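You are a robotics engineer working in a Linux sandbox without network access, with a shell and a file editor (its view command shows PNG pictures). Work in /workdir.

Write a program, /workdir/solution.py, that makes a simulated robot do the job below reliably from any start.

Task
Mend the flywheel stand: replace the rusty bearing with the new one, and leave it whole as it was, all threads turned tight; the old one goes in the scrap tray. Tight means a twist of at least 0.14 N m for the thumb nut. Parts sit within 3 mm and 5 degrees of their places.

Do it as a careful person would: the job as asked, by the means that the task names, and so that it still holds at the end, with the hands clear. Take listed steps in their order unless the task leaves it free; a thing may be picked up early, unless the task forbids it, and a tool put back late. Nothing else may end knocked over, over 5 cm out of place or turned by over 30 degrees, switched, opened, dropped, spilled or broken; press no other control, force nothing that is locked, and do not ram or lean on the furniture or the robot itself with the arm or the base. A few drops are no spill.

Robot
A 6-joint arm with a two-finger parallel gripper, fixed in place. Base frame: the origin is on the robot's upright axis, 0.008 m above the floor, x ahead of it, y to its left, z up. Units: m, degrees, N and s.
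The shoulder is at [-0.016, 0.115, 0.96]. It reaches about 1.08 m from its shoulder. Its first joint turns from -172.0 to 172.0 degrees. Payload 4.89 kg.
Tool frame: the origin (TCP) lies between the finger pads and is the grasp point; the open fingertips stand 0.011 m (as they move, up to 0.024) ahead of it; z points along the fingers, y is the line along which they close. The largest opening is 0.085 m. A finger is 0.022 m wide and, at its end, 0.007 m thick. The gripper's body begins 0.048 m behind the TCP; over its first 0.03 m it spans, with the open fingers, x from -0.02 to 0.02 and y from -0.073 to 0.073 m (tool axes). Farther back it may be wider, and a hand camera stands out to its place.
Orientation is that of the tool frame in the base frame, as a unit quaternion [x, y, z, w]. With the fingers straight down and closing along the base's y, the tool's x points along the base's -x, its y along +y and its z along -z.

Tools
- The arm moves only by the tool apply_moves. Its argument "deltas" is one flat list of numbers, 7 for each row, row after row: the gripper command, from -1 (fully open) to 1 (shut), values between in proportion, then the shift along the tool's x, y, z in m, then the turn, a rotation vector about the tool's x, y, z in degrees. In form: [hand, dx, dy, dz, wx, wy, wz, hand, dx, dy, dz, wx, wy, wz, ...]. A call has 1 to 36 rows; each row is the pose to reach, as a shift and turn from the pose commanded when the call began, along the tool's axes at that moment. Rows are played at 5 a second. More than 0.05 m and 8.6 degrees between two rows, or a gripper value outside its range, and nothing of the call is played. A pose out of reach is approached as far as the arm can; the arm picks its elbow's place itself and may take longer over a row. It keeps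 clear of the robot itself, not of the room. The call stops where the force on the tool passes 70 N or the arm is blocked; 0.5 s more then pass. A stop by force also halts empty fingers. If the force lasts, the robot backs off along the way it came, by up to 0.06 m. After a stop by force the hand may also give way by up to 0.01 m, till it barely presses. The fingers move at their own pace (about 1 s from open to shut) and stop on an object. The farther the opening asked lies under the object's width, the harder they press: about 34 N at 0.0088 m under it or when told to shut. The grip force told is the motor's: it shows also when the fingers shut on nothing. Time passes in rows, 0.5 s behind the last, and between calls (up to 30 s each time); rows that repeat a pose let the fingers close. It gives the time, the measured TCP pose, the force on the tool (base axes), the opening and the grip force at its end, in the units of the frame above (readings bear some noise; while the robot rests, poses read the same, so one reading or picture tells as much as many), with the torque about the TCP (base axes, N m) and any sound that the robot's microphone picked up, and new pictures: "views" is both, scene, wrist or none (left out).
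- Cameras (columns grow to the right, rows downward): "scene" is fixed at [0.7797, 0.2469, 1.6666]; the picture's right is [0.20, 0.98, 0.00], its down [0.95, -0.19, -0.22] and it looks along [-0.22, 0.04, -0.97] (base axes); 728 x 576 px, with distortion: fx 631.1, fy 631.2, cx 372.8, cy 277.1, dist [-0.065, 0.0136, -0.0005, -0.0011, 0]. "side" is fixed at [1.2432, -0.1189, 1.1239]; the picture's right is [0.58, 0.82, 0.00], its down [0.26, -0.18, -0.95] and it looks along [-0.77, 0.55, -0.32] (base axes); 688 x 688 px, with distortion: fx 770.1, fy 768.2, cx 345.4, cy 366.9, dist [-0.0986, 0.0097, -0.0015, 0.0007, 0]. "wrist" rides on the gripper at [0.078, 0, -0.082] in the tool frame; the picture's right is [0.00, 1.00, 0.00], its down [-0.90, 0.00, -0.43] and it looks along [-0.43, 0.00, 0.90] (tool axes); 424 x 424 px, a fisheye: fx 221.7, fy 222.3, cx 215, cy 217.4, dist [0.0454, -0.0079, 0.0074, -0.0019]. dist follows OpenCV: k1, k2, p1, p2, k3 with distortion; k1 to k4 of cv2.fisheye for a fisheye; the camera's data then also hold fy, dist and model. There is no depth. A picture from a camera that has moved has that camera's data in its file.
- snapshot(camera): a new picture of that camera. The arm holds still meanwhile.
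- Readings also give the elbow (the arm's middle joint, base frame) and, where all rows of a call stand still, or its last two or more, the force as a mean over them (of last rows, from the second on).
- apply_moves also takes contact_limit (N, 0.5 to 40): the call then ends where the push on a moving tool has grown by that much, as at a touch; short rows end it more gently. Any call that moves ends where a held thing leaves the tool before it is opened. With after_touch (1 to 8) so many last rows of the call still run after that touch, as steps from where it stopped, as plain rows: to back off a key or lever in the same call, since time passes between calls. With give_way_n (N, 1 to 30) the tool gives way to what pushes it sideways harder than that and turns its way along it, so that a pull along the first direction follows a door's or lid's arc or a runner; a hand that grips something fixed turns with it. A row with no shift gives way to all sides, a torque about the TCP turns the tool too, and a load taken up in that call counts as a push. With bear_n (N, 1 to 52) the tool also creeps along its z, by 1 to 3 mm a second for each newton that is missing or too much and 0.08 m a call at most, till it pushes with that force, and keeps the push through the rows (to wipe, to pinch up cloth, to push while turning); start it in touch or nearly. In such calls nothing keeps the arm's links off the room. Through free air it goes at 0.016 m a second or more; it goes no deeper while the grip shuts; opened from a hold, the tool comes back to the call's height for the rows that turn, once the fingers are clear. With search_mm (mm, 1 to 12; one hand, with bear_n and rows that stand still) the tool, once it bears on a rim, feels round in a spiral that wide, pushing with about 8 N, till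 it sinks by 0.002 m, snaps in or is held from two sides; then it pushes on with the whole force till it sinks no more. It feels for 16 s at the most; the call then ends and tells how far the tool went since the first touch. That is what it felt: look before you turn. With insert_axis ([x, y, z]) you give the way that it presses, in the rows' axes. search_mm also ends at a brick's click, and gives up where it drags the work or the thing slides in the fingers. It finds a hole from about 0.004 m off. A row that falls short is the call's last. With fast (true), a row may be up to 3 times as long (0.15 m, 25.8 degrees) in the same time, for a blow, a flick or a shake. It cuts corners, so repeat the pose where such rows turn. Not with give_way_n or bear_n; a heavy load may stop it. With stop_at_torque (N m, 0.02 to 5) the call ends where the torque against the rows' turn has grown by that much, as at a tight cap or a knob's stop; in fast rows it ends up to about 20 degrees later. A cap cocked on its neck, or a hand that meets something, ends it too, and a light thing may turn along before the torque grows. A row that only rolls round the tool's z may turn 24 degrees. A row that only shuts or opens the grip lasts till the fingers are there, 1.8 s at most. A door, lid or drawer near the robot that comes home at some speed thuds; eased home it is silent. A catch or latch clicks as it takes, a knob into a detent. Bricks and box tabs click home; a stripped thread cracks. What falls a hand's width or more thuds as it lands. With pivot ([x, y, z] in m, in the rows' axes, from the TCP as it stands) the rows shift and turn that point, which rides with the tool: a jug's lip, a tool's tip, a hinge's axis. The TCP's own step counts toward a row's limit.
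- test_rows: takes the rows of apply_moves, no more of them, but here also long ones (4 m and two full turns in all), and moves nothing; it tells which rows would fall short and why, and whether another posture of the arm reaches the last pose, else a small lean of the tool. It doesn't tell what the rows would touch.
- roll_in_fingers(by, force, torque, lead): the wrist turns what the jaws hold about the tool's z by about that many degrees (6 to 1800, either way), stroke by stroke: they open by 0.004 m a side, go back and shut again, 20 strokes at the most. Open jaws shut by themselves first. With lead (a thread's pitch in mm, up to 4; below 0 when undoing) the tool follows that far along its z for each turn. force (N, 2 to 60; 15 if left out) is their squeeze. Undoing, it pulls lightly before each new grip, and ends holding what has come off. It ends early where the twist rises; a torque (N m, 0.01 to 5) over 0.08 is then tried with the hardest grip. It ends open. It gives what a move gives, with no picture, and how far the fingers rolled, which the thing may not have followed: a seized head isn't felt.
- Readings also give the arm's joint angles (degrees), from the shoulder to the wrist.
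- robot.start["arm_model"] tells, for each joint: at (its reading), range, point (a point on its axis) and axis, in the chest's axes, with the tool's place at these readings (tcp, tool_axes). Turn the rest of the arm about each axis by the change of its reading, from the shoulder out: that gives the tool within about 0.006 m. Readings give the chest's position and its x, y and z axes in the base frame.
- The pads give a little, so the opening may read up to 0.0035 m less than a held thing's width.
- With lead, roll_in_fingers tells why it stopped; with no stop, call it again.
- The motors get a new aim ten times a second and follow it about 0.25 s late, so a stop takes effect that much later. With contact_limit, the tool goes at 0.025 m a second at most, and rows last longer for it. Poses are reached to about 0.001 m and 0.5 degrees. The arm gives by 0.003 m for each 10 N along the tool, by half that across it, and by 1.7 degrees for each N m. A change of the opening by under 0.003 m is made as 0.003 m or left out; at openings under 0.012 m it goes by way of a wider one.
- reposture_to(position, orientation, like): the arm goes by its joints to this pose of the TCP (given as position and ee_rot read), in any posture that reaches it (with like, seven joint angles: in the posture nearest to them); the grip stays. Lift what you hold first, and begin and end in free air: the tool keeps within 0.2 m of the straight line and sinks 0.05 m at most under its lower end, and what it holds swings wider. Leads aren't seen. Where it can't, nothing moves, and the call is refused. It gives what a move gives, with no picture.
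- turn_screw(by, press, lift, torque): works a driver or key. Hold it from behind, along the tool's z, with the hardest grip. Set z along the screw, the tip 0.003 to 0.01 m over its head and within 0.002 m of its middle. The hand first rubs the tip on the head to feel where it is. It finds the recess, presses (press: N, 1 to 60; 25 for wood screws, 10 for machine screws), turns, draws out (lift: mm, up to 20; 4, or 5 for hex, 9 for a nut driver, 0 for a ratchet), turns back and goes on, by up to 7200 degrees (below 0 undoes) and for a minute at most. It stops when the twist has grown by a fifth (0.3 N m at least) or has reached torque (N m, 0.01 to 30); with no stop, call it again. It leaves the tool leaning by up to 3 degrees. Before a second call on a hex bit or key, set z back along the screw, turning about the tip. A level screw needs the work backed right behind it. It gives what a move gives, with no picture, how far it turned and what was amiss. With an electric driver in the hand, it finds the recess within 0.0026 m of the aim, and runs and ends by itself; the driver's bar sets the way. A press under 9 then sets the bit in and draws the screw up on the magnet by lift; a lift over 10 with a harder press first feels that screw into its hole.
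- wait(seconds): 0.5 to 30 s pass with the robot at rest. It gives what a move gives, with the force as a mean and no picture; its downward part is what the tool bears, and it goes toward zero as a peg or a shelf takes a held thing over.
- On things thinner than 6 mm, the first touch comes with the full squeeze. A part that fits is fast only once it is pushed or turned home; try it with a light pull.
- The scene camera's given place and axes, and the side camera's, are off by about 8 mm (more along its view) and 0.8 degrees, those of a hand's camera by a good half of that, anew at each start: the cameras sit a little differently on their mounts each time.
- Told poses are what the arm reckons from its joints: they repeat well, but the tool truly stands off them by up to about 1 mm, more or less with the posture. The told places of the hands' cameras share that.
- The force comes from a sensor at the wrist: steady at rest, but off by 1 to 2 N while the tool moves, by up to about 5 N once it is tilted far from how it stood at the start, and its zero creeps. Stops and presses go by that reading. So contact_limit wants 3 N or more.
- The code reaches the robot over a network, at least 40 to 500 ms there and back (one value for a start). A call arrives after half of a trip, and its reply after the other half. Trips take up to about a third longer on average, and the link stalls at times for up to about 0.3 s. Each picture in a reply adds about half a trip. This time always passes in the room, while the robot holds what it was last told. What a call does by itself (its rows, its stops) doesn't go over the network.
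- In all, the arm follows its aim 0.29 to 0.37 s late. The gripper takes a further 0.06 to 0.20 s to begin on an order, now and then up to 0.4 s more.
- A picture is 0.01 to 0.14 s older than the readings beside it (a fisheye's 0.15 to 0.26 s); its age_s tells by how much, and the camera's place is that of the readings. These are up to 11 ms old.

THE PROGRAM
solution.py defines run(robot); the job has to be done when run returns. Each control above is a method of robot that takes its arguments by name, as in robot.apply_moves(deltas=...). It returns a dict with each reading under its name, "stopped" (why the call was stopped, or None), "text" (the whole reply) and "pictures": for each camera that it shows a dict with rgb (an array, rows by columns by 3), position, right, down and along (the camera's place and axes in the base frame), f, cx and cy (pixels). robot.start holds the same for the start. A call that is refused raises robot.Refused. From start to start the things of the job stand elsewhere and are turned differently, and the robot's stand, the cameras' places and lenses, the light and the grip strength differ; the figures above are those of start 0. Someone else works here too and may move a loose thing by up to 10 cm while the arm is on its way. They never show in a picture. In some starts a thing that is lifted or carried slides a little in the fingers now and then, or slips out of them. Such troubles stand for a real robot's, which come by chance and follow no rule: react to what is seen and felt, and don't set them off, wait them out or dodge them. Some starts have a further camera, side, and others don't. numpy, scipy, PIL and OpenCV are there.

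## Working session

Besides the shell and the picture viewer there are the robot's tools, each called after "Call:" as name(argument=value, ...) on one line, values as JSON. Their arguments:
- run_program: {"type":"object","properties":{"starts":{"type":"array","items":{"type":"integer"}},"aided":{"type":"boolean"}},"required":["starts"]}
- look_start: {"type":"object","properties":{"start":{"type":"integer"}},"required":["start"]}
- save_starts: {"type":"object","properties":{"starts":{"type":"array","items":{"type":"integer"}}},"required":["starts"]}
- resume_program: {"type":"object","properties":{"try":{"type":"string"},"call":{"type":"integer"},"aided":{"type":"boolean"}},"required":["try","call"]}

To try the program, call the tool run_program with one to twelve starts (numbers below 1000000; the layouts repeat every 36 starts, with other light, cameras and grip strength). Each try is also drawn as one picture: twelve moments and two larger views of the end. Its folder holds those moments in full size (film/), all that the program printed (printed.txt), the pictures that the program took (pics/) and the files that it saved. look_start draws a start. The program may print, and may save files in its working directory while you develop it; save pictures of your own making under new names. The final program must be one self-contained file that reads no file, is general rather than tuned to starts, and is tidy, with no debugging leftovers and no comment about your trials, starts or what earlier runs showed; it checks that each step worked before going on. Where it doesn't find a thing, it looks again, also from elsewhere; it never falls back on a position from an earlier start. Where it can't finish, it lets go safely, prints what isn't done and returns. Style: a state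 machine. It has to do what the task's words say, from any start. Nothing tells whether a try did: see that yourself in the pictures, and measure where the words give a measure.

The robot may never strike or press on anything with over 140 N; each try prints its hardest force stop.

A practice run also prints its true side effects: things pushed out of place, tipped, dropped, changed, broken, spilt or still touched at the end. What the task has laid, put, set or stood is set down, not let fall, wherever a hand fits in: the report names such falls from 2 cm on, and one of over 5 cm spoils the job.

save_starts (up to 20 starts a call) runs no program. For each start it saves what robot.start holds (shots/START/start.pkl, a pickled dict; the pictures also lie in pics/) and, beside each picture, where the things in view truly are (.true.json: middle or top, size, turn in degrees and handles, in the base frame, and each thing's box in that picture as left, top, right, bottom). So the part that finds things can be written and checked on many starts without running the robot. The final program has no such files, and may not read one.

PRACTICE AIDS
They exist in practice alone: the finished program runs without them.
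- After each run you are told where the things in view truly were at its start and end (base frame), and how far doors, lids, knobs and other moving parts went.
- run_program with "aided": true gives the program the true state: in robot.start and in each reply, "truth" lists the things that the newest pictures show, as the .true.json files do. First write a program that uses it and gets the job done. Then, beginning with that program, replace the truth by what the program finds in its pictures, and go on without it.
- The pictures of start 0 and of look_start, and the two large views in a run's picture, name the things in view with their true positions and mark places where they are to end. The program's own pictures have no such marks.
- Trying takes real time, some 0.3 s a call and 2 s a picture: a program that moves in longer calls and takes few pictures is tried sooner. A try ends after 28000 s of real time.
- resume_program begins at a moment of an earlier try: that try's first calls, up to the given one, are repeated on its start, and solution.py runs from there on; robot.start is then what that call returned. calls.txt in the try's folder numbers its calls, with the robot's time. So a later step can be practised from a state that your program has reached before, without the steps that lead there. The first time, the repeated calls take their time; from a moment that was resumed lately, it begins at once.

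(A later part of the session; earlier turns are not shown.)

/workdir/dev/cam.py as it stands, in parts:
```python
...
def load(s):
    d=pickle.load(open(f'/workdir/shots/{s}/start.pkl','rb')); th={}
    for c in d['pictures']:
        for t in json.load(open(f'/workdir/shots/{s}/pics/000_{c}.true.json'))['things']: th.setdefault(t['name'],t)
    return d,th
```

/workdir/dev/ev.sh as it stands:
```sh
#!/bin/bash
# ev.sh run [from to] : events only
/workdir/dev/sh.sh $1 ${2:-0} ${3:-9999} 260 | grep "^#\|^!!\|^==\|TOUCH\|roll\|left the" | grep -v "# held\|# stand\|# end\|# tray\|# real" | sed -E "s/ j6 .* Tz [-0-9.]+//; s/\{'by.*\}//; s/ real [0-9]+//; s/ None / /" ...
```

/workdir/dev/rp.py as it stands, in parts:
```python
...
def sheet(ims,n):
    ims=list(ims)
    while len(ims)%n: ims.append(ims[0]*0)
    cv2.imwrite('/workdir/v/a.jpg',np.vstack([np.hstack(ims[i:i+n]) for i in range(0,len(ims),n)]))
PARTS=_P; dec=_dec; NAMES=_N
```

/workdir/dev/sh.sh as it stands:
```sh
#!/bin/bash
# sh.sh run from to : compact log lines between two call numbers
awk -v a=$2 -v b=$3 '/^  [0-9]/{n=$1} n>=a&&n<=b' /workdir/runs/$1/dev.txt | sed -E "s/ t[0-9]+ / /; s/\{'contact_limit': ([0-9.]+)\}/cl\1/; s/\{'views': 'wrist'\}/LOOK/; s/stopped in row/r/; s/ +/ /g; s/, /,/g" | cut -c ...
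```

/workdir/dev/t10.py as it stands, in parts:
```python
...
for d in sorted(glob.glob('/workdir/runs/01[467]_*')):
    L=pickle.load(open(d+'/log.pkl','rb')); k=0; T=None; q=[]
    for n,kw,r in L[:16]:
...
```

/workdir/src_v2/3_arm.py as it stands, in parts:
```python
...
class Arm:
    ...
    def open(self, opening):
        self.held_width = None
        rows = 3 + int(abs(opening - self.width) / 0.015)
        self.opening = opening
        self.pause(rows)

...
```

Call:
run_program(starts=[3,11,18,21,27,28,29,31,32,33,34,35], aided=true)

```text
start 3: the program ran to its end; ended at 2328 s after 1017 calls; force stops 0; side effects: none; picture: runs/029_start3/film.png
truly, at the start (base frame, m): flywheel stand base middle [0.596, 0.623, 0.809], turned -25.0 degrees; new bearing middle [0.758, 0.488, 0.774], turned -179.0 degrees; brass flywheel middle [0.596, 0.623, 0.819], turned -25.0 degrees; thumb nut middle [0.596, 0.623, 0.843], turned -25.0 degrees; scrap top [0.457, 0.731, 0.773], turned -31.0 degrees
truly, at the end (base frame, m): flywheel stand base middle [0.596, 0.623, 0.809], turned -25.0 degrees; new bearing middle [0.596, 0.623, 0.805], turned 76.0 degrees; brass flywheel middle [0.38, 0.752, 0.786], turned 157.0 degrees; thumb nut middle [0.752, 0.573, 0.777], turned 145.0 degrees; rusty bearing middle [0.485, 0.725, 0.778], turned -88.0 degrees; scrap top [0.494, 0.728, 0.773], turned -18.0 degrees
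truly, parts that move: stapler arm turns from 0 (shut) to 9 (open) degrees: -0 at the start, -0 to -0 on the way, -0 at the end; pencil sharpener crank turns from 0 (shut) to 360 (open) degrees: 0 at the start, 0 to 0 on the way, 0 at the end; filament printer start button slides from 0 (shut) to 2 (open) mm: -0 at the start, -0 to -0 on the way, -0 at the end; filament printer switch turns from -11 (shut) to 11 (open) degrees: -11 at the start, -11 to -11 on the way, -11 at the end; pencil clamp slides from 0 (shut) to 20 (open) mm: 20 at the start, 20 to 20 on the way, 20 at the end; battery test button slides from 0 (shut) to 2 (open) mm: -0 at the start, -0 to -0 on the way, -0 at the end; calculator zero key slides from 0 (shut) to 2 (open) mm: -0 at the start, -0 to -0 on the way, -0 at the end; calculator point key slides from 0 (shut) to 2 (open) mm: -0 at the start, -0 to -0 on the way, -0 at the end
put on the bearing: a part slipped out of the fingers
put on the bearing: a part slipped out of the fingers
fetch the new bearing: the new bearing is no longer where it was
fetch the new bearing: the new bearing is no longer where it was
fetch the new bearing: the new bearing is no longer where it was
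fetch the new bearing: a move was stopped (stopped in row 14: the force on the tool changed by as much as was asked; the commanded pose now lies on the row's line, as far along as the tool got)
put on the bearing: the new bearing has slid in the fingers
fetch the new bearing: the new bearing is no longer where it was
put on the flywheel: a part slipped out of the fingers
fetch the flywheel: the flywheel is nowhere to be seen
fetch the flywheel: the flywheel cannot be made out
fetch the flywheel: the flywheel is nowhere to be seen
fetch the flywheel: the flywheel cannot be made out
fetch the flywheel: the flywheel is nowhere to be seen
fetch the flywheel: the flywheel is nowhere to be seen
fetch the flywheel: the flywheel cannot be made out
fetch the flywheel: the flywheel cannot be made out
Not done:
- fetch the flywheel
- put on the flywheel
- check the flywheel
- align the flywheel
- fetch the nut
- put on the nut
- tighten the nut
- check the nut
- check the scrap again

start 11: the program ran to its end; ended at 849 s after 314 calls; force stops 0; side effects: none; picture: runs/029_start11/film.png
truly, at the start (base frame, m): flywheel stand base middle [0.608, 0.592, 0.802], turned -44.0 degrees; new bearing middle [0.772, 0.584, 0.765], turned 153.0 degrees; brass flywheel middle [0.608, 0.592, 0.811], turned -44.0 degrees; thumb nut middle [0.608, 0.592, 0.839], turned -159.0 degrees; scrap top [0.468, 0.691, 0.764], turned -56.0 degrees; scrap tray middle [0.468, 0.691, 0.77], turned -56.0 degrees
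truly, at the end (base frame, m): flywheel stand base middle [0.607, 0.593, 0.802], turned -44.0 degrees; new bearing middle [0.607, 0.593, 0.797], turned 159.0 degrees; brass flywheel middle [0.607, 0.593, 0.811], turned -46.0 degrees; thumb nut middle [0.607, 0.593, 0.837], turned -176.0 degrees; rusty bearing middle [0.466, 0.691, 0.769], turned 41.0 degrees; scrap top [0.468, 0.691, 0.764], turned -56.0 degrees; scrap tray middle [0.468, 0.691, 0.77], turned -56.0 degrees
truly, parts that move: stapler arm turns from 0 (shut) to 9 (open) degrees: -0 at the start, -0 to -0 on the way, -0 at the end; pencil sharpener crank turns from 0 (shut) to 360 (open) degrees: 0 at the start, 0 to 0 on the way, 0 at the end; filament printer start button slides from 0 (shut) to 2 (open) mm: -0 at the start, -0 to -0 on the way, -0 at the end; filament printer switch turns from -11 (shut) to 11 (open) degrees: -11 at the start, -11 to -11 on the way, -11 at the end; pencil clamp slides from 0 (shut) to 20 (open) mm: 20 at the start, 20 to 20 on the way, 20 at the end; battery test button slides from 0 (shut) to 2 (open) mm: -0 at the start, -0 to -0 on the way, -0 at the end; calculator zero key slides from 0 (shut) to 2 (open) mm: -0 at the start, -0 to -0 on the way, -0 at the end
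measure the stand: what was felt of the stand disagrees with its pictures
Done: the new bearing is in, the nut is tight, the old bearing lies in the tray.

start 18: the program ran to its end; ended at 828 s after 269 calls; force stops 0; side effects: none; picture: runs/029_start18/film.png
truly, at the start (base frame, m): flywheel stand base middle [0.621, 0.412, 0.798], turned -39.0 degrees; new bearing middle [0.806, 0.427, 0.764], turned 170.0 degrees; brass flywheel middle [0.621, 0.412, 0.807], turned -39.0 degrees; thumb nut middle [0.621, 0.412, 0.831], turned -39.0 degrees; scrap top [0.509, 0.547, 0.763], turned -69.0 degrees; scrap tray middle [0.509, 0.547, 0.768], turned -69.0 degrees; stapler arm middle [0.705, 0.582, 0.798], turned to -0.0 degrees (shut 0.0, open 9.0); filament spool middle [0.602, 0.781, 0.822], turned -33.0 degrees; filament spool middle [0.684, 0.674, 0.78], turned -13.0 degrees; stapler middle [0.704, 0.582, 0.774], turned 17.0 degrees; filament spool middle [0.602, 0.781, 0.78], turned -53.0 degrees
truly, at the end (base frame, m): flywheel stand base middle [0.621, 0.412, 0.798], turned -39.0 degrees; new bearing middle [0.621, 0.412, 0.794], turned 174.0 degrees; brass flywheel middle [0.621, 0.412, 0.807], turned -39.0 degrees; thumb nut middle [0.621, 0.412, 0.831], turned -65.0 degrees; rusty bearing middle [0.507, 0.548, 0.768], turned 46.0 degrees; scrap top [0.509, 0.547, 0.763], turned -69.0 degrees; scrap tray middle [0.509, 0.547, 0.768], turned -69.0 degrees; stapler arm middle [0.705, 0.582, 0.798], turned to -0.0 degrees (shut 0.0, open 9.0); filament spool middle [0.602, 0.781, 0.822], turned -33.0 degrees; filament spool middle [0.684, 0.674, 0.78], turned -13.0 degrees; stapler middle [0.704, 0.582, 0.774],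 turned 17.0 degrees; filament spool middle [0.602, 0.781, 0.78], turned -53.0 degrees
truly, parts that move: stapler arm turns from 0 (shut) to 9 (open) degrees: -0 at the start, -0 to -0 on the way, -0 at the end; pencil sharpener crank turns from 0 (shut) to 360 (open) degrees: 0 at the start, 0 to 0 on the way, 0 at the end; filament printer switch turns from -11 (shut) to 11 (open) degrees: -11 at the start, -11 to -11 on the way, -11 at the end; filament printer start button slides from 0 (shut) to 2 (open) mm: -0 at the start, -0 to -0 on the way, -0 at the end; pencil clamp slides from 0 (shut) to 20 (open) mm: 20 at the start, 20 to 20 on the way, 20 at the end; pens drawer slides from 0 (shut) to 404 (open) mm: 36.2 at the start, 36.2 to 36.2 on the way, 36.2 at the end; battery test button slides from 0 (shut) to 2 (open) mm: -0 at the start, -0 to -0 on the way, -0 at the end
Done: the new bearing is in, the nut is tight, the old bearing lies in the tray.

start 21: the program ran to its end; ended at 910 s after 283 calls; force stops 0; side effects: none; picture: runs/029_start21/film.png
truly, at the start (base frame, m): flywheel stand base middle [0.588, 0.463, 0.806], turned -48.0 degrees; new bearing middle [0.805, 0.365, 0.77], turned 101.0 degrees; brass flywheel middle [0.588, 0.463, 0.816], turned -48.0 degrees; thumb nut middle [0.588, 0.463, 0.843], turned 142.0 degrees; scrap top [0.496, 0.539, 0.769], turned -44.0 degrees; scrap tray middle [0.496, 0.539, 0.774], turned -44.0 degrees; stapler arm middle [0.667, 0.646, 0.804], turned to -0.0 degrees (shut 0.0, open 9.0); stapler middle [0.666, 0.646, 0.78], turned 24.0 degrees; filament spool middle [0.636, 0.735, 0.785], turned -6.0 degrees
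truly, at the end (base frame, m): flywheel stand base middle [0.588, 0.463, 0.806], turned -48.0 degrees; new bearing middle [0.588, 0.464, 0.802], turned 145.0 degrees; brass flywheel middle [0.589, 0.464, 0.816], turned -50.0 degrees; thumb nut middle [0.588, 0.463, 0.841], turned -145.0 degrees; rusty bearing middle [0.495, 0.539, 0.774], turned -123.0 degrees; scrap top [0.497, 0.539, 0.769], turned -44.0 degrees; scrap tray middle [0.497, 0.539, 0.774], turned -44.0 degrees; stapler arm middle [0.667, 0.646, 0.804], turned to -0.0 degrees (shut 0.0, open 9.0); stapler middle [0.666, 0.646, 0.78], turned 24.0 degrees; filament spool middle [0.636, 0.735, 0.785], turned -6.0 degrees
truly, parts that move: stapler arm turns from 0 (shut) to 9 (open) degrees: -0 at the start, -0 to -0 on the way, -0 at the end; pencil sharpener crank turns from 0 (shut) to 360 (open) degrees: 0 at the start, 0 to 0 on the way, 0 at the end; filament printer switch turns from -11 (shut) to 11 (open) degrees: -11 at the start, -11 to -11 on the way, -11 at the end; filament printer start button slides from 0 (shut) to 2 (open) mm: -0 at the start, -0 to -0 on the way, -0 at the end; pencil clamp slides from 0 (shut) to 20 (open) mm: 20 at the start, 20 to 20 on the way, 20 at the end; battery test button slides from 0 (shut) to 2 (open) mm: -0 at the start, -0 to -0 on the way, -0 at the end
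Done: the new bearing is in, the nut is tight, the old bearing lies in the tray.

start 27: the program ran to its end; ended at 864 s after 278 calls; force stops 0; side effects: none; picture: runs/029_start27/film.png
truly, at the start (base frame, m): flywheel stand base middle [0.813, 0.369, 0.803], turned -43.0 degrees; new bearing middle [0.856, 0.277, 0.769], turned -36.0 degrees; brass flywheel middle [0.813, 0.369, 0.812], turned -43.0 degrees; thumb nut middle [0.813, 0.369, 0.836], turned -43.0 degrees; scrap top [0.689, 0.446, 0.768], turned 135.0 degrees; scrap tray middle [0.689, 0.446, 0.773], turned 135.0 degrees
truly, at the end (base frame, m): flywheel stand base middle [0.813, 0.369, 0.803], turned -44.0 degrees; new bearing middle [0.813, 0.369, 0.799], turned -129.0 degrees; brass flywheel middle [0.813, 0.368, 0.812], turned -43.0 degrees; thumb nut middle [0.813, 0.369, 0.836], turned -61.0 degrees; rusty bearing middle [0.689, 0.448, 0.773], turned -105.0 degrees; scrap top [0.689, 0.446, 0.768], turned 135.0 degrees; scrap tray middle [0.689, 0.446, 0.773], turned 135.0 degrees
truly, parts that move: pencil sharpener crank turns from 0 (shut) to 360 (open) degrees: 0 at the start, 0 to 0 on the way, 0 at the end; pencil clamp slides from 0 (shut) to 20 (open) mm: 20 at the start, 20 to 20 on the way, 20 at the end; stapler arm turns from 0 (shut) to 9 (open) degrees: -0 at the start, -0 to -0 on the way, -0 at the end; battery test button slides from 0 (shut) to 2 (open) mm: -0 at the start, -0 to -0 on the way, -0 at the end; calculator zero key slides from 0 (shut) to 2 (open) mm: -0 at the start, -0 to -0 on the way, -0 at the end; calculator one key slides from 0 (shut) to 2 (open) mm: -0 at the start, -0 to -0 on the way, -0 at the end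; calculator point key slides from 0 (shut) to 2 (open) mm: -0 at the start, -0 to -0 on the way, -0 at the end
Done: the new bearing is in, the nut is tight, the old bearing lies in the tray.

start 28: the program ran to its end; ended at 925 s after 292 calls; force stops 0; side effects: none; picture: runs/029_start28/film.png
truly, at the start (base frame, m): flywheel stand base middle [0.201, 0.876, 0.8], turned -7.0 degrees; new bearing middle [0.384, 0.909, 0.766], turned 163.0 degrees; brass flywheel middle [0.201, 0.876, 0.809], turned -7.0 degrees; thumb nut middle [0.201, 0.876, 0.834], turned -141.0 degrees; scrap top [0.073, 0.867, 0.765], turned 8.0 degrees
truly, at the end (base frame, m): flywheel stand base middle [0.201, 0.875, 0.8], turned -7.0 degrees; new bearing middle [0.201, 0.876, 0.796], turned 173.0 degrees; brass flywheel middle [0.201, 0.876, 0.809], turned -7.0 degrees; thumb nut middle [0.201, 0.875, 0.833], turned -18.0 degrees; rusty bearing middle [0.071, 0.867, 0.77], turned -71.0 degrees; scrap top [0.073, 0.867, 0.765], turned 8.0 degrees
truly, parts that move: pencil sharpener crank turns from 0 (shut) to 360 (open) degrees: 0 at the start, 0 to 0 on the way, 0 at the end; stapler arm turns from 0 (shut) to 9 (open) degrees: -0 at the start, -0 to -0 on the way, -0 at the end; pencil clamp slides from 0 (shut) to 20 (open) mm: 20 at the start, 20 to 20 on the way, 20 at the end; battery test button slides from 0 (shut) to 2 (open) mm: -0 at the start, -0 to -0 on the way, -0 at the end; calculator zero key slides from 0 (shut) to 2 (open) mm: -0 at the start, -0 to -0 on the way, -0 at the end
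fetch the new bearing: the new bearing is no longer where it was
Done: the new bearing is in, the nut is tight, the old bearing lies in the tray.

start 29: the program ran to its end; ended at 856 s after 273 calls; force stops 0; side effects: none; picture: runs/029_start29/film.png
truly, at the start (base frame, m): flywheel stand base middle [0.384, 0.738, 0.791], turned 3.0 degrees; new bearing middle [0.527, 0.677, 0.756], turned -73.0 degrees; brass flywheel middle [0.384, 0.738, 0.8], turned 3.0 degrees; thumb nut middle [0.384, 0.738, 0.825], turned -121.0 degrees; scrap top [0.25, 0.742, 0.755], turned 1.0 degrees
truly, at the end (base frame, m): flywheel stand base middle [0.384, 0.738, 0.791], turned 3.0 degrees; new bearing middle [0.384, 0.738, 0.787], turned -53.0 degrees; brass flywheel middle [0.384, 0.738, 0.8], turned 3.0 degrees; thumb nut middle [0.384, 0.738, 0.824], turned -74.0 degrees; rusty bearing middle [0.249, 0.743, 0.76], turned -53.0 degrees; scrap top [0.25, 0.742, 0.755], turned 1.0 degrees
truly, parts that move: pencil sharpener crank turns from 0 (shut) to 360 (open) degrees: 0 at the start, 0 to 0 on the way, 0 at the end; pencil clamp slides from 0 (shut) to 20 (open) mm: 20 at the start, 20 to 20 on the way, 20 at the end; stapler arm turns from 0 (shut) to 9 (open) degrees: -0 at the start, -0 to -0 on the way, -0 at the end
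Done: the new bearing is in, the nut is tight, the old bearing lies in the tray.

start 31: the program ran to its end; ended at 789 s after 295 calls; force stops 0; side effects: none; picture: runs/029_start31/film.png
truly, at the start (base frame, m): flywheel stand base middle [0.51, 0.735, 0.805], turned 0.0 degrees; new bearing middle [0.414, 0.657, 0.769], turned 3.0 degrees; brass flywheel middle [0.51, 0.735, 0.814], turned 0.0 degrees; thumb nut middle [0.51, 0.735, 0.841], turned 125.0 degrees; scrap top [0.317, 0.701, 0.768], turned 4.0 degrees
truly, at the end (base frame, m): flywheel stand base middle [0.51, 0.735, 0.805], turned 0.0 degrees; new bearing middle [0.51, 0.736, 0.8], turned 55.0 degrees; brass flywheel middle [0.51, 0.735, 0.814], turned -1.0 degrees; thumb nut middle [0.51, 0.735, 0.839], turned -75.0 degrees; rusty bearing middle [0.317, 0.702, 0.773], turned 44.0 degrees; scrap top [0.317, 0.701, 0.768], turned 4.0 degrees
truly, parts that move: pencil sharpener crank turns from 0 (shut) to 360 (open) degrees: 0 at the start, 0 to 0 on the way, 0 at the end; stapler arm turns from 0 (shut) to 9 (open) degrees: -0 at the start, -0 to -0 on the way, -0 at the end; pencil clamp slides from 0 (shut) to 20 (open) mm: 20 at the start, 20 to 20 on the way, 20 at the end; filament printer switch turns from -11 (shut) to 11 (open) degrees: -11 at the start, -11 to -11 on the way, -11 at the end; battery test button slides from 0 (shut) to 2 (open) mm: -0 at the start, -0 to -0 on the way, -0 at the end; filament printer start button slides from 0 (shut) to 2 (open) mm: -0 at the start, -0 to -0 on the way, -0 at the end; calculator zero key slides from 0 (shut) to 2 (open) mm: -0 at the start, -0 to -0 on the way, -0 at the end; calculator one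 key slides from 0 (shut) to 2 (open) mm: -0 at the start, -0 to -0 on the way, -0 at the end
fetch the new bearing: the new bearing is no longer where it was
Done: the new bearing is in, the nut is tight, the old bearing lies in the tray.

start 32: the program ran to its end; ended at 881 s after 291 calls; force stops 0; side effects: none; picture: runs/029_start32/film.png
truly, at the start (base frame, m): flywheel stand base middle [0.415, 0.768, 0.801], turned -6.0 degrees; new bearing middle [0.546, 0.731, 0.766], turned -160.0 degrees; brass flywheel middle [0.415, 0.768, 0.811], turned -6.0 degrees; thumb nut middle [0.415, 0.768, 0.838], turned -60.0 degrees; scrap top [0.277, 0.822, 0.766], turned -43.0 degrees
truly, at the end (base frame, m): flywheel stand base middle [0.415, 0.768, 0.801], turned -6.0 degrees; new bearing middle [0.415, 0.768, 0.797], turned -92.0 degrees; brass flywheel middle [0.415, 0.768, 0.811], turned -7.0 degrees; thumb nut middle [0.415, 0.768, 0.836], turned -122.0 degrees; rusty bearing middle [0.276, 0.823, 0.771], turned 73.0 degrees; scrap top [0.277, 0.823, 0.766], turned -43.0 degrees
truly, parts that move: stapler arm turns from 0 (shut) to 9 (open) degrees: -0 at the start, -0 to -0 on the way, -0 at the end; filament printer start button slides from 0 (shut) to 2 (open) mm: -0 at the start, -0 to -0 on the way, -0 at the end; filament printer switch turns from -11 (shut) to 11 (open) degrees: -11 at the start, -11 to -11 on the way, -11 at the end; pencil clamp slides from 0 (shut) to 20 (open) mm: 20 at the start, 20 to 20 on the way, 20 at the end; pens drawer slides from 0 (shut) to 404 (open) mm: 0 at the start, 0 to 0 on the way, 0 at the end; pencil sharpener crank turns from 0 (shut) to 360 (open) degrees: 0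 at the start, 0 to 0 on the way, 0 at the end; flash cards drawer slides from 0 (shut) to 404 (open) mm: 0 at the start, 0 to 0 on the way, 0 at the end; battery test button slides from 0 (shut) to 2 (open) mm: -0 at the start, -0 to -0 on the way, -0 at the end
put on the flywheel: the flywheel has slid in the fingers
Done: the new bearing is in, the nut is tight, the old bearing lies in the tray.

start 33: the program ran to its end; ended at 800 s after 267 calls; force stops 0; side effects: none; picture: runs/029_start33/film.png
truly, at the start (base frame, m): flywheel stand base middle [0.166, 0.759, 0.798], turned -1.0 degrees; new bearing middle [0.265, 0.823, 0.762], turned -100.0 degrees; brass flywheel middle [0.166, 0.759, 0.808], turned -1.0 degrees; thumb nut middle [0.166, 0.759, 0.833], turned -169.0 degrees; scrap top [0.007, 0.78, 0.761], turned -3.0 degrees
truly, at the end (base frame, m): flywheel stand base middle [0.166, 0.759, 0.798], turned -1.0 degrees; new bearing middle [0.166, 0.759, 0.794], turned -64.0 degrees; brass flywheel middle [0.167, 0.758, 0.808], turned -1.0 degrees; thumb nut middle [0.166, 0.759, 0.833], turned 26.0 degrees; rusty bearing middle [0.006, 0.78, 0.766], turned -77.0 degrees; scrap top [0.007, 0.78, 0.761], turned -3.0 degrees
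truly, parts that move: stapler arm turns from 0 (shut) to 9 (open) degrees: -0 at the start, -0 to -0 on the way, -0 at the end; pencil sharpener crank turns from 0 (shut) to 360 (open) degrees: 0 at the start, 0 to 0 on the way, 0 at the end; pencil clamp slides from 0 (shut) to 20 (open) mm: 20 at the start, 20 to 20 on the way, 20 at the end; filament printer switch turns from -11 (shut) to 11 (open) degrees: -11 at the start, -11 to -11 on the way, -11 at the end; filament printer start button slides from 0 (shut) to 2 (open) mm: -0 at the start, -0 to -0 on the way, -0 at the end; battery test button slides from 0 (shut) to 2 (open) mm: -0 at the start, -0 to -0 on the way, -0 at the end
Done: the new bearing is in, the nut is tight, the old bearing lies in the tray.

start 34: the program ran to its end; ended at 889 s after 322 calls; force stops 0; side effects: none; picture: runs/029_start34/film.png
truly, at the start (base frame, m): flywheel stand base middle [0.344, 0.702, 0.791], turned 0.0 degrees; new bearing middle [0.531, 0.823, 0.756], turned -72.0 degrees; brass flywheel middle [0.344, 0.702, 0.8], turned 0.0 degrees; thumb nut middle [0.344, 0.702, 0.824], turned 0.0 degrees; scrap top [0.186, 0.736, 0.755], turned -34.0 degrees
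truly, at the end (base frame, m): flywheel stand base middle [0.344, 0.701, 0.791], turned 0.0 degrees; new bearing middle [0.344, 0.701, 0.787], turned -67.0 degrees; brass flywheel middle [0.343, 0.701, 0.8], turned -1.0 degrees; thumb nut middle [0.344, 0.701, 0.824], turned -47.0 degrees; rusty bearing middle [0.184, 0.735, 0.76], turned 87.0 degrees; scrap top [0.186, 0.736, 0.755], turned -34.0 degrees
truly, parts that move: stapler arm turns from 0 (shut) to 9 (open) degrees: -0 at the start, -0 to -0 on the way, -0 at the end; pencil sharpener crank turns from 0 (shut) to 360 (open) degrees: 0 at the start, 0 to 0 on the way, 0 at the end; filament printer switch turns from -11 (shut) to 11 (open) degrees: -11 at the start, -11 to -11 on the way, -11 at the end; filament printer start button slides from 0 (shut) to 2 (open) mm: -0 at the start, -0 to -0 on the way, -0 at the end; pencil clamp slides from 0 (shut) to 20 (open) mm: 20 at the start, 20 to 20 on the way, 20 at the end; battery test button slides from 0 (shut) to 2 (open) mm: -0 at the start, -0 to -0 on the way, -0 at the end
take off the flywheel: a part slipped out of the fingers
pull the old bearing: a part slipped out of the fingers
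Done: the new bearing is in, the nut is tight, the old bearing lies in the tray.

start 35: the program ran to its end; ended at 838 s after 273 calls; force stops 0; side effects: none; picture: runs/029_start35/film.png
truly, at the start (base frame, m): flywheel stand base middle [0.691, 0.568, 0.793], turned -18.0 degrees; new bearing middle [0.567, 0.454, 0.759], turned 73.0 degrees; brass flywheel middle [0.691, 0.568, 0.802], turned -18.0 degrees; thumb nut middle [0.691, 0.568, 0.827], turned 77.0 degrees; scrap top [0.498, 0.607, 0.758], turned 67.0 degrees
truly, at the end (base frame, m): flywheel stand base middle [0.69, 0.569, 0.793], turned -19.0 degrees; new bearing middle [0.69, 0.569, 0.789], turned 75.0 degrees; brass flywheel middle [0.69, 0.569, 0.802], turned -18.0 degrees; thumb nut middle [0.69, 0.569, 0.826], turned 92.0 degrees; rusty bearing middle [0.498, 0.608, 0.763], turned -75.0 degrees; scrap top [0.498, 0.607, 0.758], turned 67.0 degrees
truly, parts that move: stapler arm turns from 0 (shut) to 9 (open) degrees: -0 at the start, -0 to -0 on the way, -0 at the end; pencil sharpener crank turns from 0 (shut) to 360 (open) degrees: 0 at the start, 0 to 0 on the way, 0 at the end; pencil clamp slides from 0 (shut) to 20 (open) mm: 20 at the start, 20 to 20 on the way, 20 at the end; filament printer switch turns from -11 (shut) to 11 (open) degrees: -11 at the start, -11 to -11 on the way, -11 at the end; filament printer start button slides from 0 (shut) to 2 (open) mm: -0 at the start, -0 to -0 on the way, -0 at the end; battery test button slides from 0 (shut) to 2 (open) mm: -0 at the start, -0 to -0 on the way, -0 at the end; pens drawer slides from 0 (shut) to 404 (open) mm: 26 at the start, 26 to 26 on the way, 26 at the end; calculator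 zero key slides from 0 (shut) to 2 (open) mm: -0 at the start, -0 to -0 on the way, -0 at the end
Done: the new bearing is in, the nut is tight, the old bearing lies in the tray.
```

```bash
cd /workdir && dev/ev.sh 029_start3 105 420 | grep -v "^==" | head -48
```

```text
# again scrap tray q 0.88 [-0.4 0.3 0.3]
 112 mv17 cl4.0 [456.8 732.6 798.1] [-31. 0.4 0. ] w30.4 33.4 r 17: TOUCH
# locate new bearing [0.7576 0.488 0.7694 0. 0. 0. 0.9637 0. ] ERR [-0.4 0. 0.4] mm true yaw -179.0 tilt 0
# again new bearing q 0.87 [ 0.2 0.5 -0.1]
 134 mv5 [757. 487.9 903.9] [25.5 -0.1 -0.1] w19.3 0.0 r 5: the held thing left the tool
!! put on the bearing: a part slipped out of the fingers
# locate new bearing [0.7592 0.4849 0.7694 0. 0. 0. 0.9637 0. ] ERR [ 0.2 -0.1 0.4] mm true yaw 178.0 tilt 0
# again new bearing q 0.79 [0.1 0.5 0.1]
 152 mv8 [595.9 623. 904.2] [39.8 0.5 0. ] w18.4 0.0 r 8: the held thing left the tool
!! put on the bearing: a part slipped out of the fingers
# locate new bearing [0.5765 0.73 0.7694 0. 0. 0. 0.9637 0. ] ERR [ 0.5 -0. 0.4] mm true yaw -75.0 tilt 180
# again new bearing q 0.26 [-0.1 -0.2 -0.1]
!! fetch the new bearing: the new bearing is no longer where it was
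# locate new bearing [0.5766 0.73 0.7694 0. 0. 0. 0.9642 0. ] ERR [ 0.6 -0. 0.4] mm true yaw -75.0 tilt 180
# again new bearing q 0.26 [ 0.2 -0. -0.1]
!! fetch the new bearing: the new bearing is no longer where it was
# locate new bearing [0.5763 0.7299 0.7694 0. 0. 0. 0.9639 0. ] ERR [ 0.3 -0.1 0.4] mm true yaw -75.0 tilt 180
# again new bearing q 0.32 [ 0.2 0. -0.2]
!! fetch the new bearing: the new bearing is no longer where it was
# locate new bearing [ 0.5739 0.7323 0.7789 -24.4362 40. 0. 0.9159 0. ] ERR [-2.1 2.3 9.9] mm true yaw -75.0 tilt 180
 212 mv14 cl8 [580. 730.8 842.2] [155.7 0.4 0.2] w43.6 0.0 r 14: TOUCH
!! fetch the new bearing: a move was stopped (r 14: the force on the tool changed by as much as was asked; the commanded pose now 
# locate new bearing [0.5768 0.7295 0.7694 0. 0. 0. 0.9616 0. ] ERR [ 0.8 -0.5 0.4] mm true yaw -75.0 tilt 180
# again new bearing q 0.43 [-0.1 0. -0.4]
!! put on the bearing: the new bearing has slid in the fingers
 237 mv17 cl4.0 [682.4 510.6 794.2] [30. 0.1 0. ] w30.4 34.0 r 17: TOUCH
# locate new bearing [0.6812 0.5099 0.7694 0. 0. 0. 0.9627 0. ] ERR [ 0.2 -0.1 0.4] mm true yaw 39.0 tilt 180
# again new bearing q 0.06 [0.2 0.1 0.1]
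!! fetch the new bearing: the new bearing is no longer where it was
# locate new bearing [0.7697 0.4928 0.7694 0. 0. 0. 0.9643 0. ] ERR [-0.3 -0.2 0.4] mm true yaw 42.0 tilt 180
# again new bearing q 0.84 [ 0.6 0.6 -0.1]
 284 mv13 cl12 [594.9 622.7 855.9] [39.6 -0. -0.3] w30.8 33.8 r 13: TOUCH
 293 mv25 cl4.0 [595.6 623.8 864.1] [39.6 -0. -0.3] w16.0 0.1 r 8: TOUCH
# feel 73.5
# locate flywheel [0.32 0.7786 0.7694 0. 0. 0. 0.9604 0. ] ERR [-0. -0.4 -0.6] mm true yaw -3.0 tilt 0
# again flywheel q 0.76 [ 0.4 1. -1.2]
!! moved scrap tray [0.457,0.731,0.778] [0.494,0.728,0.778] -31.0 -18.0
 328 mv10 [475.8 691.3 905. ] [49.5 -0.1 0.2] w28.4 0.3 r 6: the held thing left the tool
!! put on the flywheel: a part slipped out of the fingers
!! fetch the flywheel: the flywheel is nowhere to be seen
```

```bash
cd /workdir && cat > dev/pick.py <<'EOF'
# pick.py run i j k ... : those pictures of a log (index = call - offset)
import sys; from lg import *
d=glob.glob('/workdir/runs/'+sys.argv[1])[0]; L=pickle.load(open(d+'/log.pkl','rb')); ims=[]
for i in map(int,sys.argv[2:]):
    while not (L[i][2].get('pictures') or {}).get('wrist'): i+=1
    im=cv2.imdecode(L[i][2]['pictures']['wrist']['rgb'],1)[60:360,65:365,::-1]
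    im=cv2.resize(((im/255.)**0.7*255).astype(np.uint8),(400,400)); cv2.putText(im,str(i),(3,16),0,0.6,(0,255,255),2); ims.append(im)
n=min(3,len(ims))
while len(ims)%n: ims.append(ims[0]*0)
cv2.imwrite('/workdir/v/a.jpg',np.vstack([np.hstack(ims[i:i+n]) for i in range(0,len(ims),n)]))
EOF
cd dev; ./sh.sh 029_start3 164 173 100; ./sh.sh 029_start3 326 329 100; python pick.py 029_start3 8 163 169 305 326 333
```

```text
 164 mv2 LOOK [619.6 688.2 924.7] [-87.7 0.4 -0.1] j6 129.9 F [1.21,-0.65,-0.97] Tz 0.02 w85.1 0.1 
 165 mv2 [576.6 729.8 904.7] [-84. -0.3 0.3] j6 130.2 F [0.9,-0.9,-0.8] Tz 0.01 w85.1 0.0 
 166 mv2 LOOK [576.5 730. 904.5] [-84. -0.3 0.3] j6 130.2 F [1.22,-0.75,-0.54] Tz 0.0 w85.1 0.0 
# locate new bearing [0.5765 0.73 0.7694 0. 0. 0. 0.9637 0. ] None ERR [ 0.5 -0. 0.4] mm true yaw -7
 167 mv1 [576.5 730. 904.5] [-84. -0.3 0.3] j6 130.2 F [1.23,-0.72,-0.5] Tz 0.01 w85.1 0.1 
 168 mv5 [576.5 730. 904.5] [-84. -0.3 0.3] j6 130.2 F [1.28,-0.74,-0.51] Tz 0.01 w43.9 0.0 
 169 mv18 cl8 [576.1 730.3 818.6] [-84. -0.3 0.3] j6 130.3 F [1.6,-0.8,-1.3] Tz 0.0 w43.9 0.1 
 170 mv2 cl8 [575.6 730.2 811.4] [-84. -0.3 0.3] j6 130.3 F [0.9,-0.5,-0.4] Tz 0.02 w43.9 0.1 
 171 mv1 cl8 [577.1 730.4 807.5] [-84. -0.3 0.3] j6 130.2 F [0.9,-1.2,-1.3] Tz 0.02 w43.9 0.1 
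 172 mv2 LOOK [577.1 730.5 807.6] [-84. -0.3 0.3] j6 130.2 F [1.03,-1.15,-1.3] Tz 0.01 w43.9 0.0 
# again new bearing q 0.26 [-0.1 -0.2 -0.1]
!! fetch the new bearing: the new bearing is no longer where it was
== fetch the new bearing call 172 real 593
 173 mv9 [577.2 729.7 904.3] [-84. -0.3 0.3] j6 130.2 F [0.9,-0.4,-0.9] Tz -0.01 w43.9 0.0 
 326 mv2 LOOK [319.7 778.7 802.8] [61.8 0. 0. ] j6 0.2 F [0.52,-0.97,0.24] Tz -0.01 w40.0 34.1 
# held flywheel [ 0.1 -0. -33.4] pitch -0.0 -0.0005 ERR [-0.3 -0.2 0.4] mm true yaw -3.0 tilt 0
== put on the flywheel call 326 real 796
 327 mv5 [319.9 778.3 904.5] [61.8 0. 0. ] j6 0.2 F [0.7,-0.2,-5.8] Tz 0.0 w40.0 33.5 
!! moved scrap tray [0.457,0.731,0.778] [0.494,0.728,0.778] -31.0 -18.0
 328 mv10 [475.8 691.3 905. ] [49.5 -0.1 0.2] j6 -0.3 F [1.2,-0.4,-0.6] Tz 0.02 w28.4 0.3 r 6: the h
!! put on the flywheel: a part slipped out of the fingers
== fetch the flywheel call 328 real 800
 329 mv6 [475.8 691.3 904.8] [49.5 -0. 0.1] j6 -0.2 F [1.4,-0.18,-0.13] Tz -0.01 w85.1 0.1 
```

View /workdir/v/a.jpg

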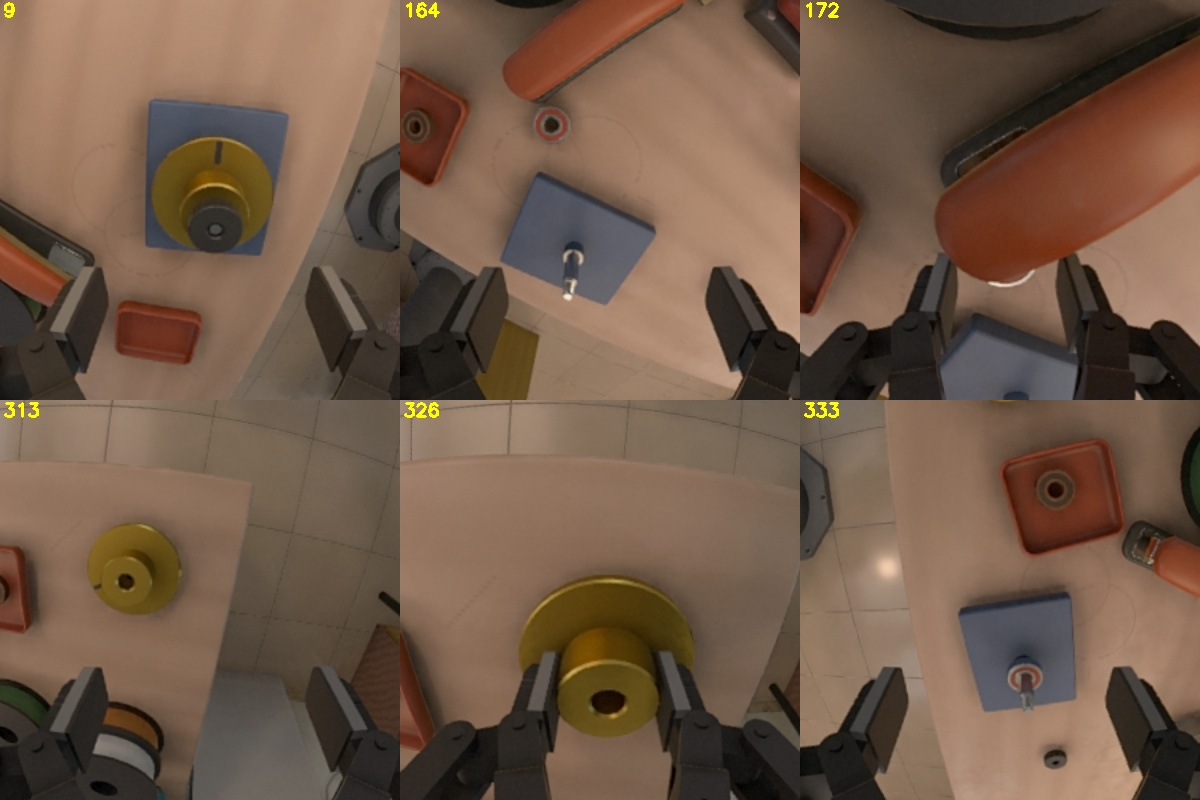

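```bash
cd /workdir && wc -l src/*.py && cat src/1_head.py
```

```text
  171 src/1_head.py
  369 src/2_vision.py
  164 src/3_arm.py
  709 src/4_job.py
 1413 total
"""Mend the flywheel stand: swap its rusty bearing for the new one.

A state machine (class Job) takes off the thumb nut and the flywheel, parks both on the desk, pulls
the rusty bearing and lays it in the scrap tray, presses the new one home, puts the flywheel back
and tightens the nut. Things are found by their outlines, heights are felt, and every state checks
its own result. Lengths are in metres, angles in degrees, forces in newtons.
"""
from collections import Counter, namedtuple

import cv2
import numpy as np
from scipy.optimize import least_squares
from scipy.spatial.transform import Rotation

# ---------------------------------------------------------------------------------------------
# Shapes, at nominal size. Their common scale and all their places are measured in each run.
# ---------------------------------------------------------------------------------------------

# An upright cylinder (half = radius) or box (half = half sides). With low == high: a mere rim.
Solid = namedtuple("Solid", "half low high")

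Part = namedtuple("Part", [
    "name", "solids",
    "width",    # where it is gripped
    "height",
    "tips",     # height of the fingertips over its foot when it is gripped
    "seat",     # height of its foot over the desk when it is in place
    "rest",     # the same when it has just been set on the spindle
    "toppled",  # tilts at which it may come to lie after a fall, and from which it can be righted
    "clarity",  # least share of its outline that shows as edges
])

PLATE = Solid((0.0598, 0.0498), 0.005, 0.0166)
PLATE_TOP = 0.018
DISC_TOP = 0.042
SPINDLE_TOP = 0.082
SHAFT_WIDTH = 0.012
THREAD_PITCH_MM = 1.25
TRAY = Solid((0.041, 0.041), 0.003, 0.018)
TRAY_FLOOR = 0.004

RACES = (Solid(0.016, 0.0005, 0.0098), Solid(0.013, 0.01, 0.01), Solid(0.0088, 0.01, 0.01),
         Solid(0.006, 0.01, 0.01))
DISC, HUB = Solid(0.0417, 0.004, 0.0075), Solid(0.021, 0.009, 0.034)
KNURL, COLLAR = Solid(0.015, 0.006, 0.0155), Solid(0.008, 0.0, 0.006)

NEW = Part("new bearing", RACES, width=0.032, height=0.010,
           tips=0.002, seat=0.032, rest=0.066, toppled=(40, 90), clarity=0.5)
OLD = NEW._replace(name="rusty bearing")
WHEEL = Part("flywheel", (DISC, HUB, Solid(0.007, 0.034, 0.034)), width=0.042, height=0.034,
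             tips=0.012, seat=0.034, rest=0.034, toppled=(18,), clarity=0.42)
NUT = Part("thumb nut", (KNURL, COLLAR, Solid(0.0045, 0.016, 0.016)), width=0.030, height=0.016,
           tips=0.004, seat=0.069, rest=0.0775, toppled=(40, 90, 180), clarity=0.5)

UP = np.array([0.0, 0.0, 1.0])


class Setback(Exception):
    """A step did not work out; the state machine decides what to try next."""


class Dropped(Setback):
    """The part that was in the fingers has left them."""


def pose_of(position, yaw=0.0, pitch=0.0, roll=0.0, scale=1.0):
    """A pose is the array [x, y, z of the foot, yaw, pitch, roll, scale, stretch along its x]."""
    return np.array([*position, yaw, pitch, roll, scale, 0.0])


def leeway(x=0.0, y=0.0, z=0.0, yaw=0.0, pitch=0.0, roll=0.0, scale=0.0, stretch=0.0):
    """How far each entry of a guessed pose may be off; x and y go by the guess's own heading."""
    return np.array([x, y, z, yaw, pitch, roll, scale, stretch])


def turn_of(angles):
    return Rotation.from_euler("ZYX", angles, degrees=True)


def place(pose, points):
    size = pose[6] * np.array([1 + pose[7], 1 - pose[7], 1])
    return pose[:3] + turn_of(pose[3:6]).apply(points * size)


def axis_of(pose):
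    return turn_of(pose[3:6]).apply(UP)


def tilt_of(pose):
    return np.degrees(np.arccos(np.clip(axis_of(pose)[2], -1, 1)))


def askew(pose):
    return tilt_of(pose) > 8


def heading(angle):
    return np.stack([np.cos(np.radians(angle)), np.sin(np.radians(angle))], -1)


def angle_of(vector):
    return np.degrees(np.arctan2(vector[1], vector[0]))


def wrapped(angle, period=360):
    return (angle + period / 2) % period - period / 2


def apart(a, b):
    """Distance seen from above."""
    return np.linalg.norm(np.asarray(a)[..., :2] - np.asarray(b)[..., :2], axis=-1)


def raised(solids, height):
    return tuple(Solid(s.half, s.low + height, s.high + height) for s in solids)


def outline(solid):
    """Points round a solid, seen from above, and their outward normals."""
    if np.isscalar(solid.half):
        normals = heading(np.linspace(0, 360, int(np.clip(solid.half * 2400, 16, 64)), False))
        return normals * solid.half, normals
    normals = np.repeat([[1.0, 0], [0, 1], [-1, 0], [0, -1]], 16, 0)
    along = np.tile(np.linspace(-0.82, 0.82, 16), 4)[:, None]
    return (normals + along * normals[:, ::-1]) * solid.half, normals


def at_height(points, z):
    return np.concatenate([points, np.full((*points.shape[:-1], 1), z)], -1)


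def rims(solid):
    points = outline(solid)[0]
    return np.vstack([at_height(points, solid.low), at_height(points, solid.high)])


def covers(solid, pose, points, margin=0.0):
    """Which of the points lie within a solid, seen from above."""
    own = (points[..., :2] - pose[:2]) @ turn_of([pose[3], 0, 0]).as_matrix()[:2, :2] / pose[6]
    if np.isscalar(solid.half):
        return np.linalg.norm(own, axis=-1) < solid.half - margin
    return (abs(own) < np.multiply(solid.half, [1 + pose[7], 1 - pose[7]]) - margin).all(-1)


def waist_of(part, pose):
    """The middle of the stretch by which a part is gripped."""
    return place(pose, UP * (part.tips + part.height) / 2)


def z_range(part, pose):
    z = place(pose, np.vstack([np.zeros(3), *map(rims, part.solids)]))[:, 2]
    return z.min(), z.max()


def lying(part, point, yaw, tilt, scale):
    """The pose of a part that lies, tilted towards `yaw`, with its waist over a point of the ground."""
    pose = pose_of(np.zeros(3), yaw, tilt, scale=scale)
    pose[:3] = point[:3] - np.r_[waist_of(part, pose)[:2], z_range(part, pose)[0]]
    return pose


def toppled_poses(part, point, scale):
    return [lying(part, point, yaw, tilt, scale)
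            for tilt in part.toppled for yaw in range(0, 360, 45 if tilt < 180 else 360)]


def grid_round(centre, half, cell):
    steps = np.arange(-half, half + cell / 2, cell)
    return np.stack(np.meshgrid(centre[0] + steps, centre[1] + steps), -1)
```

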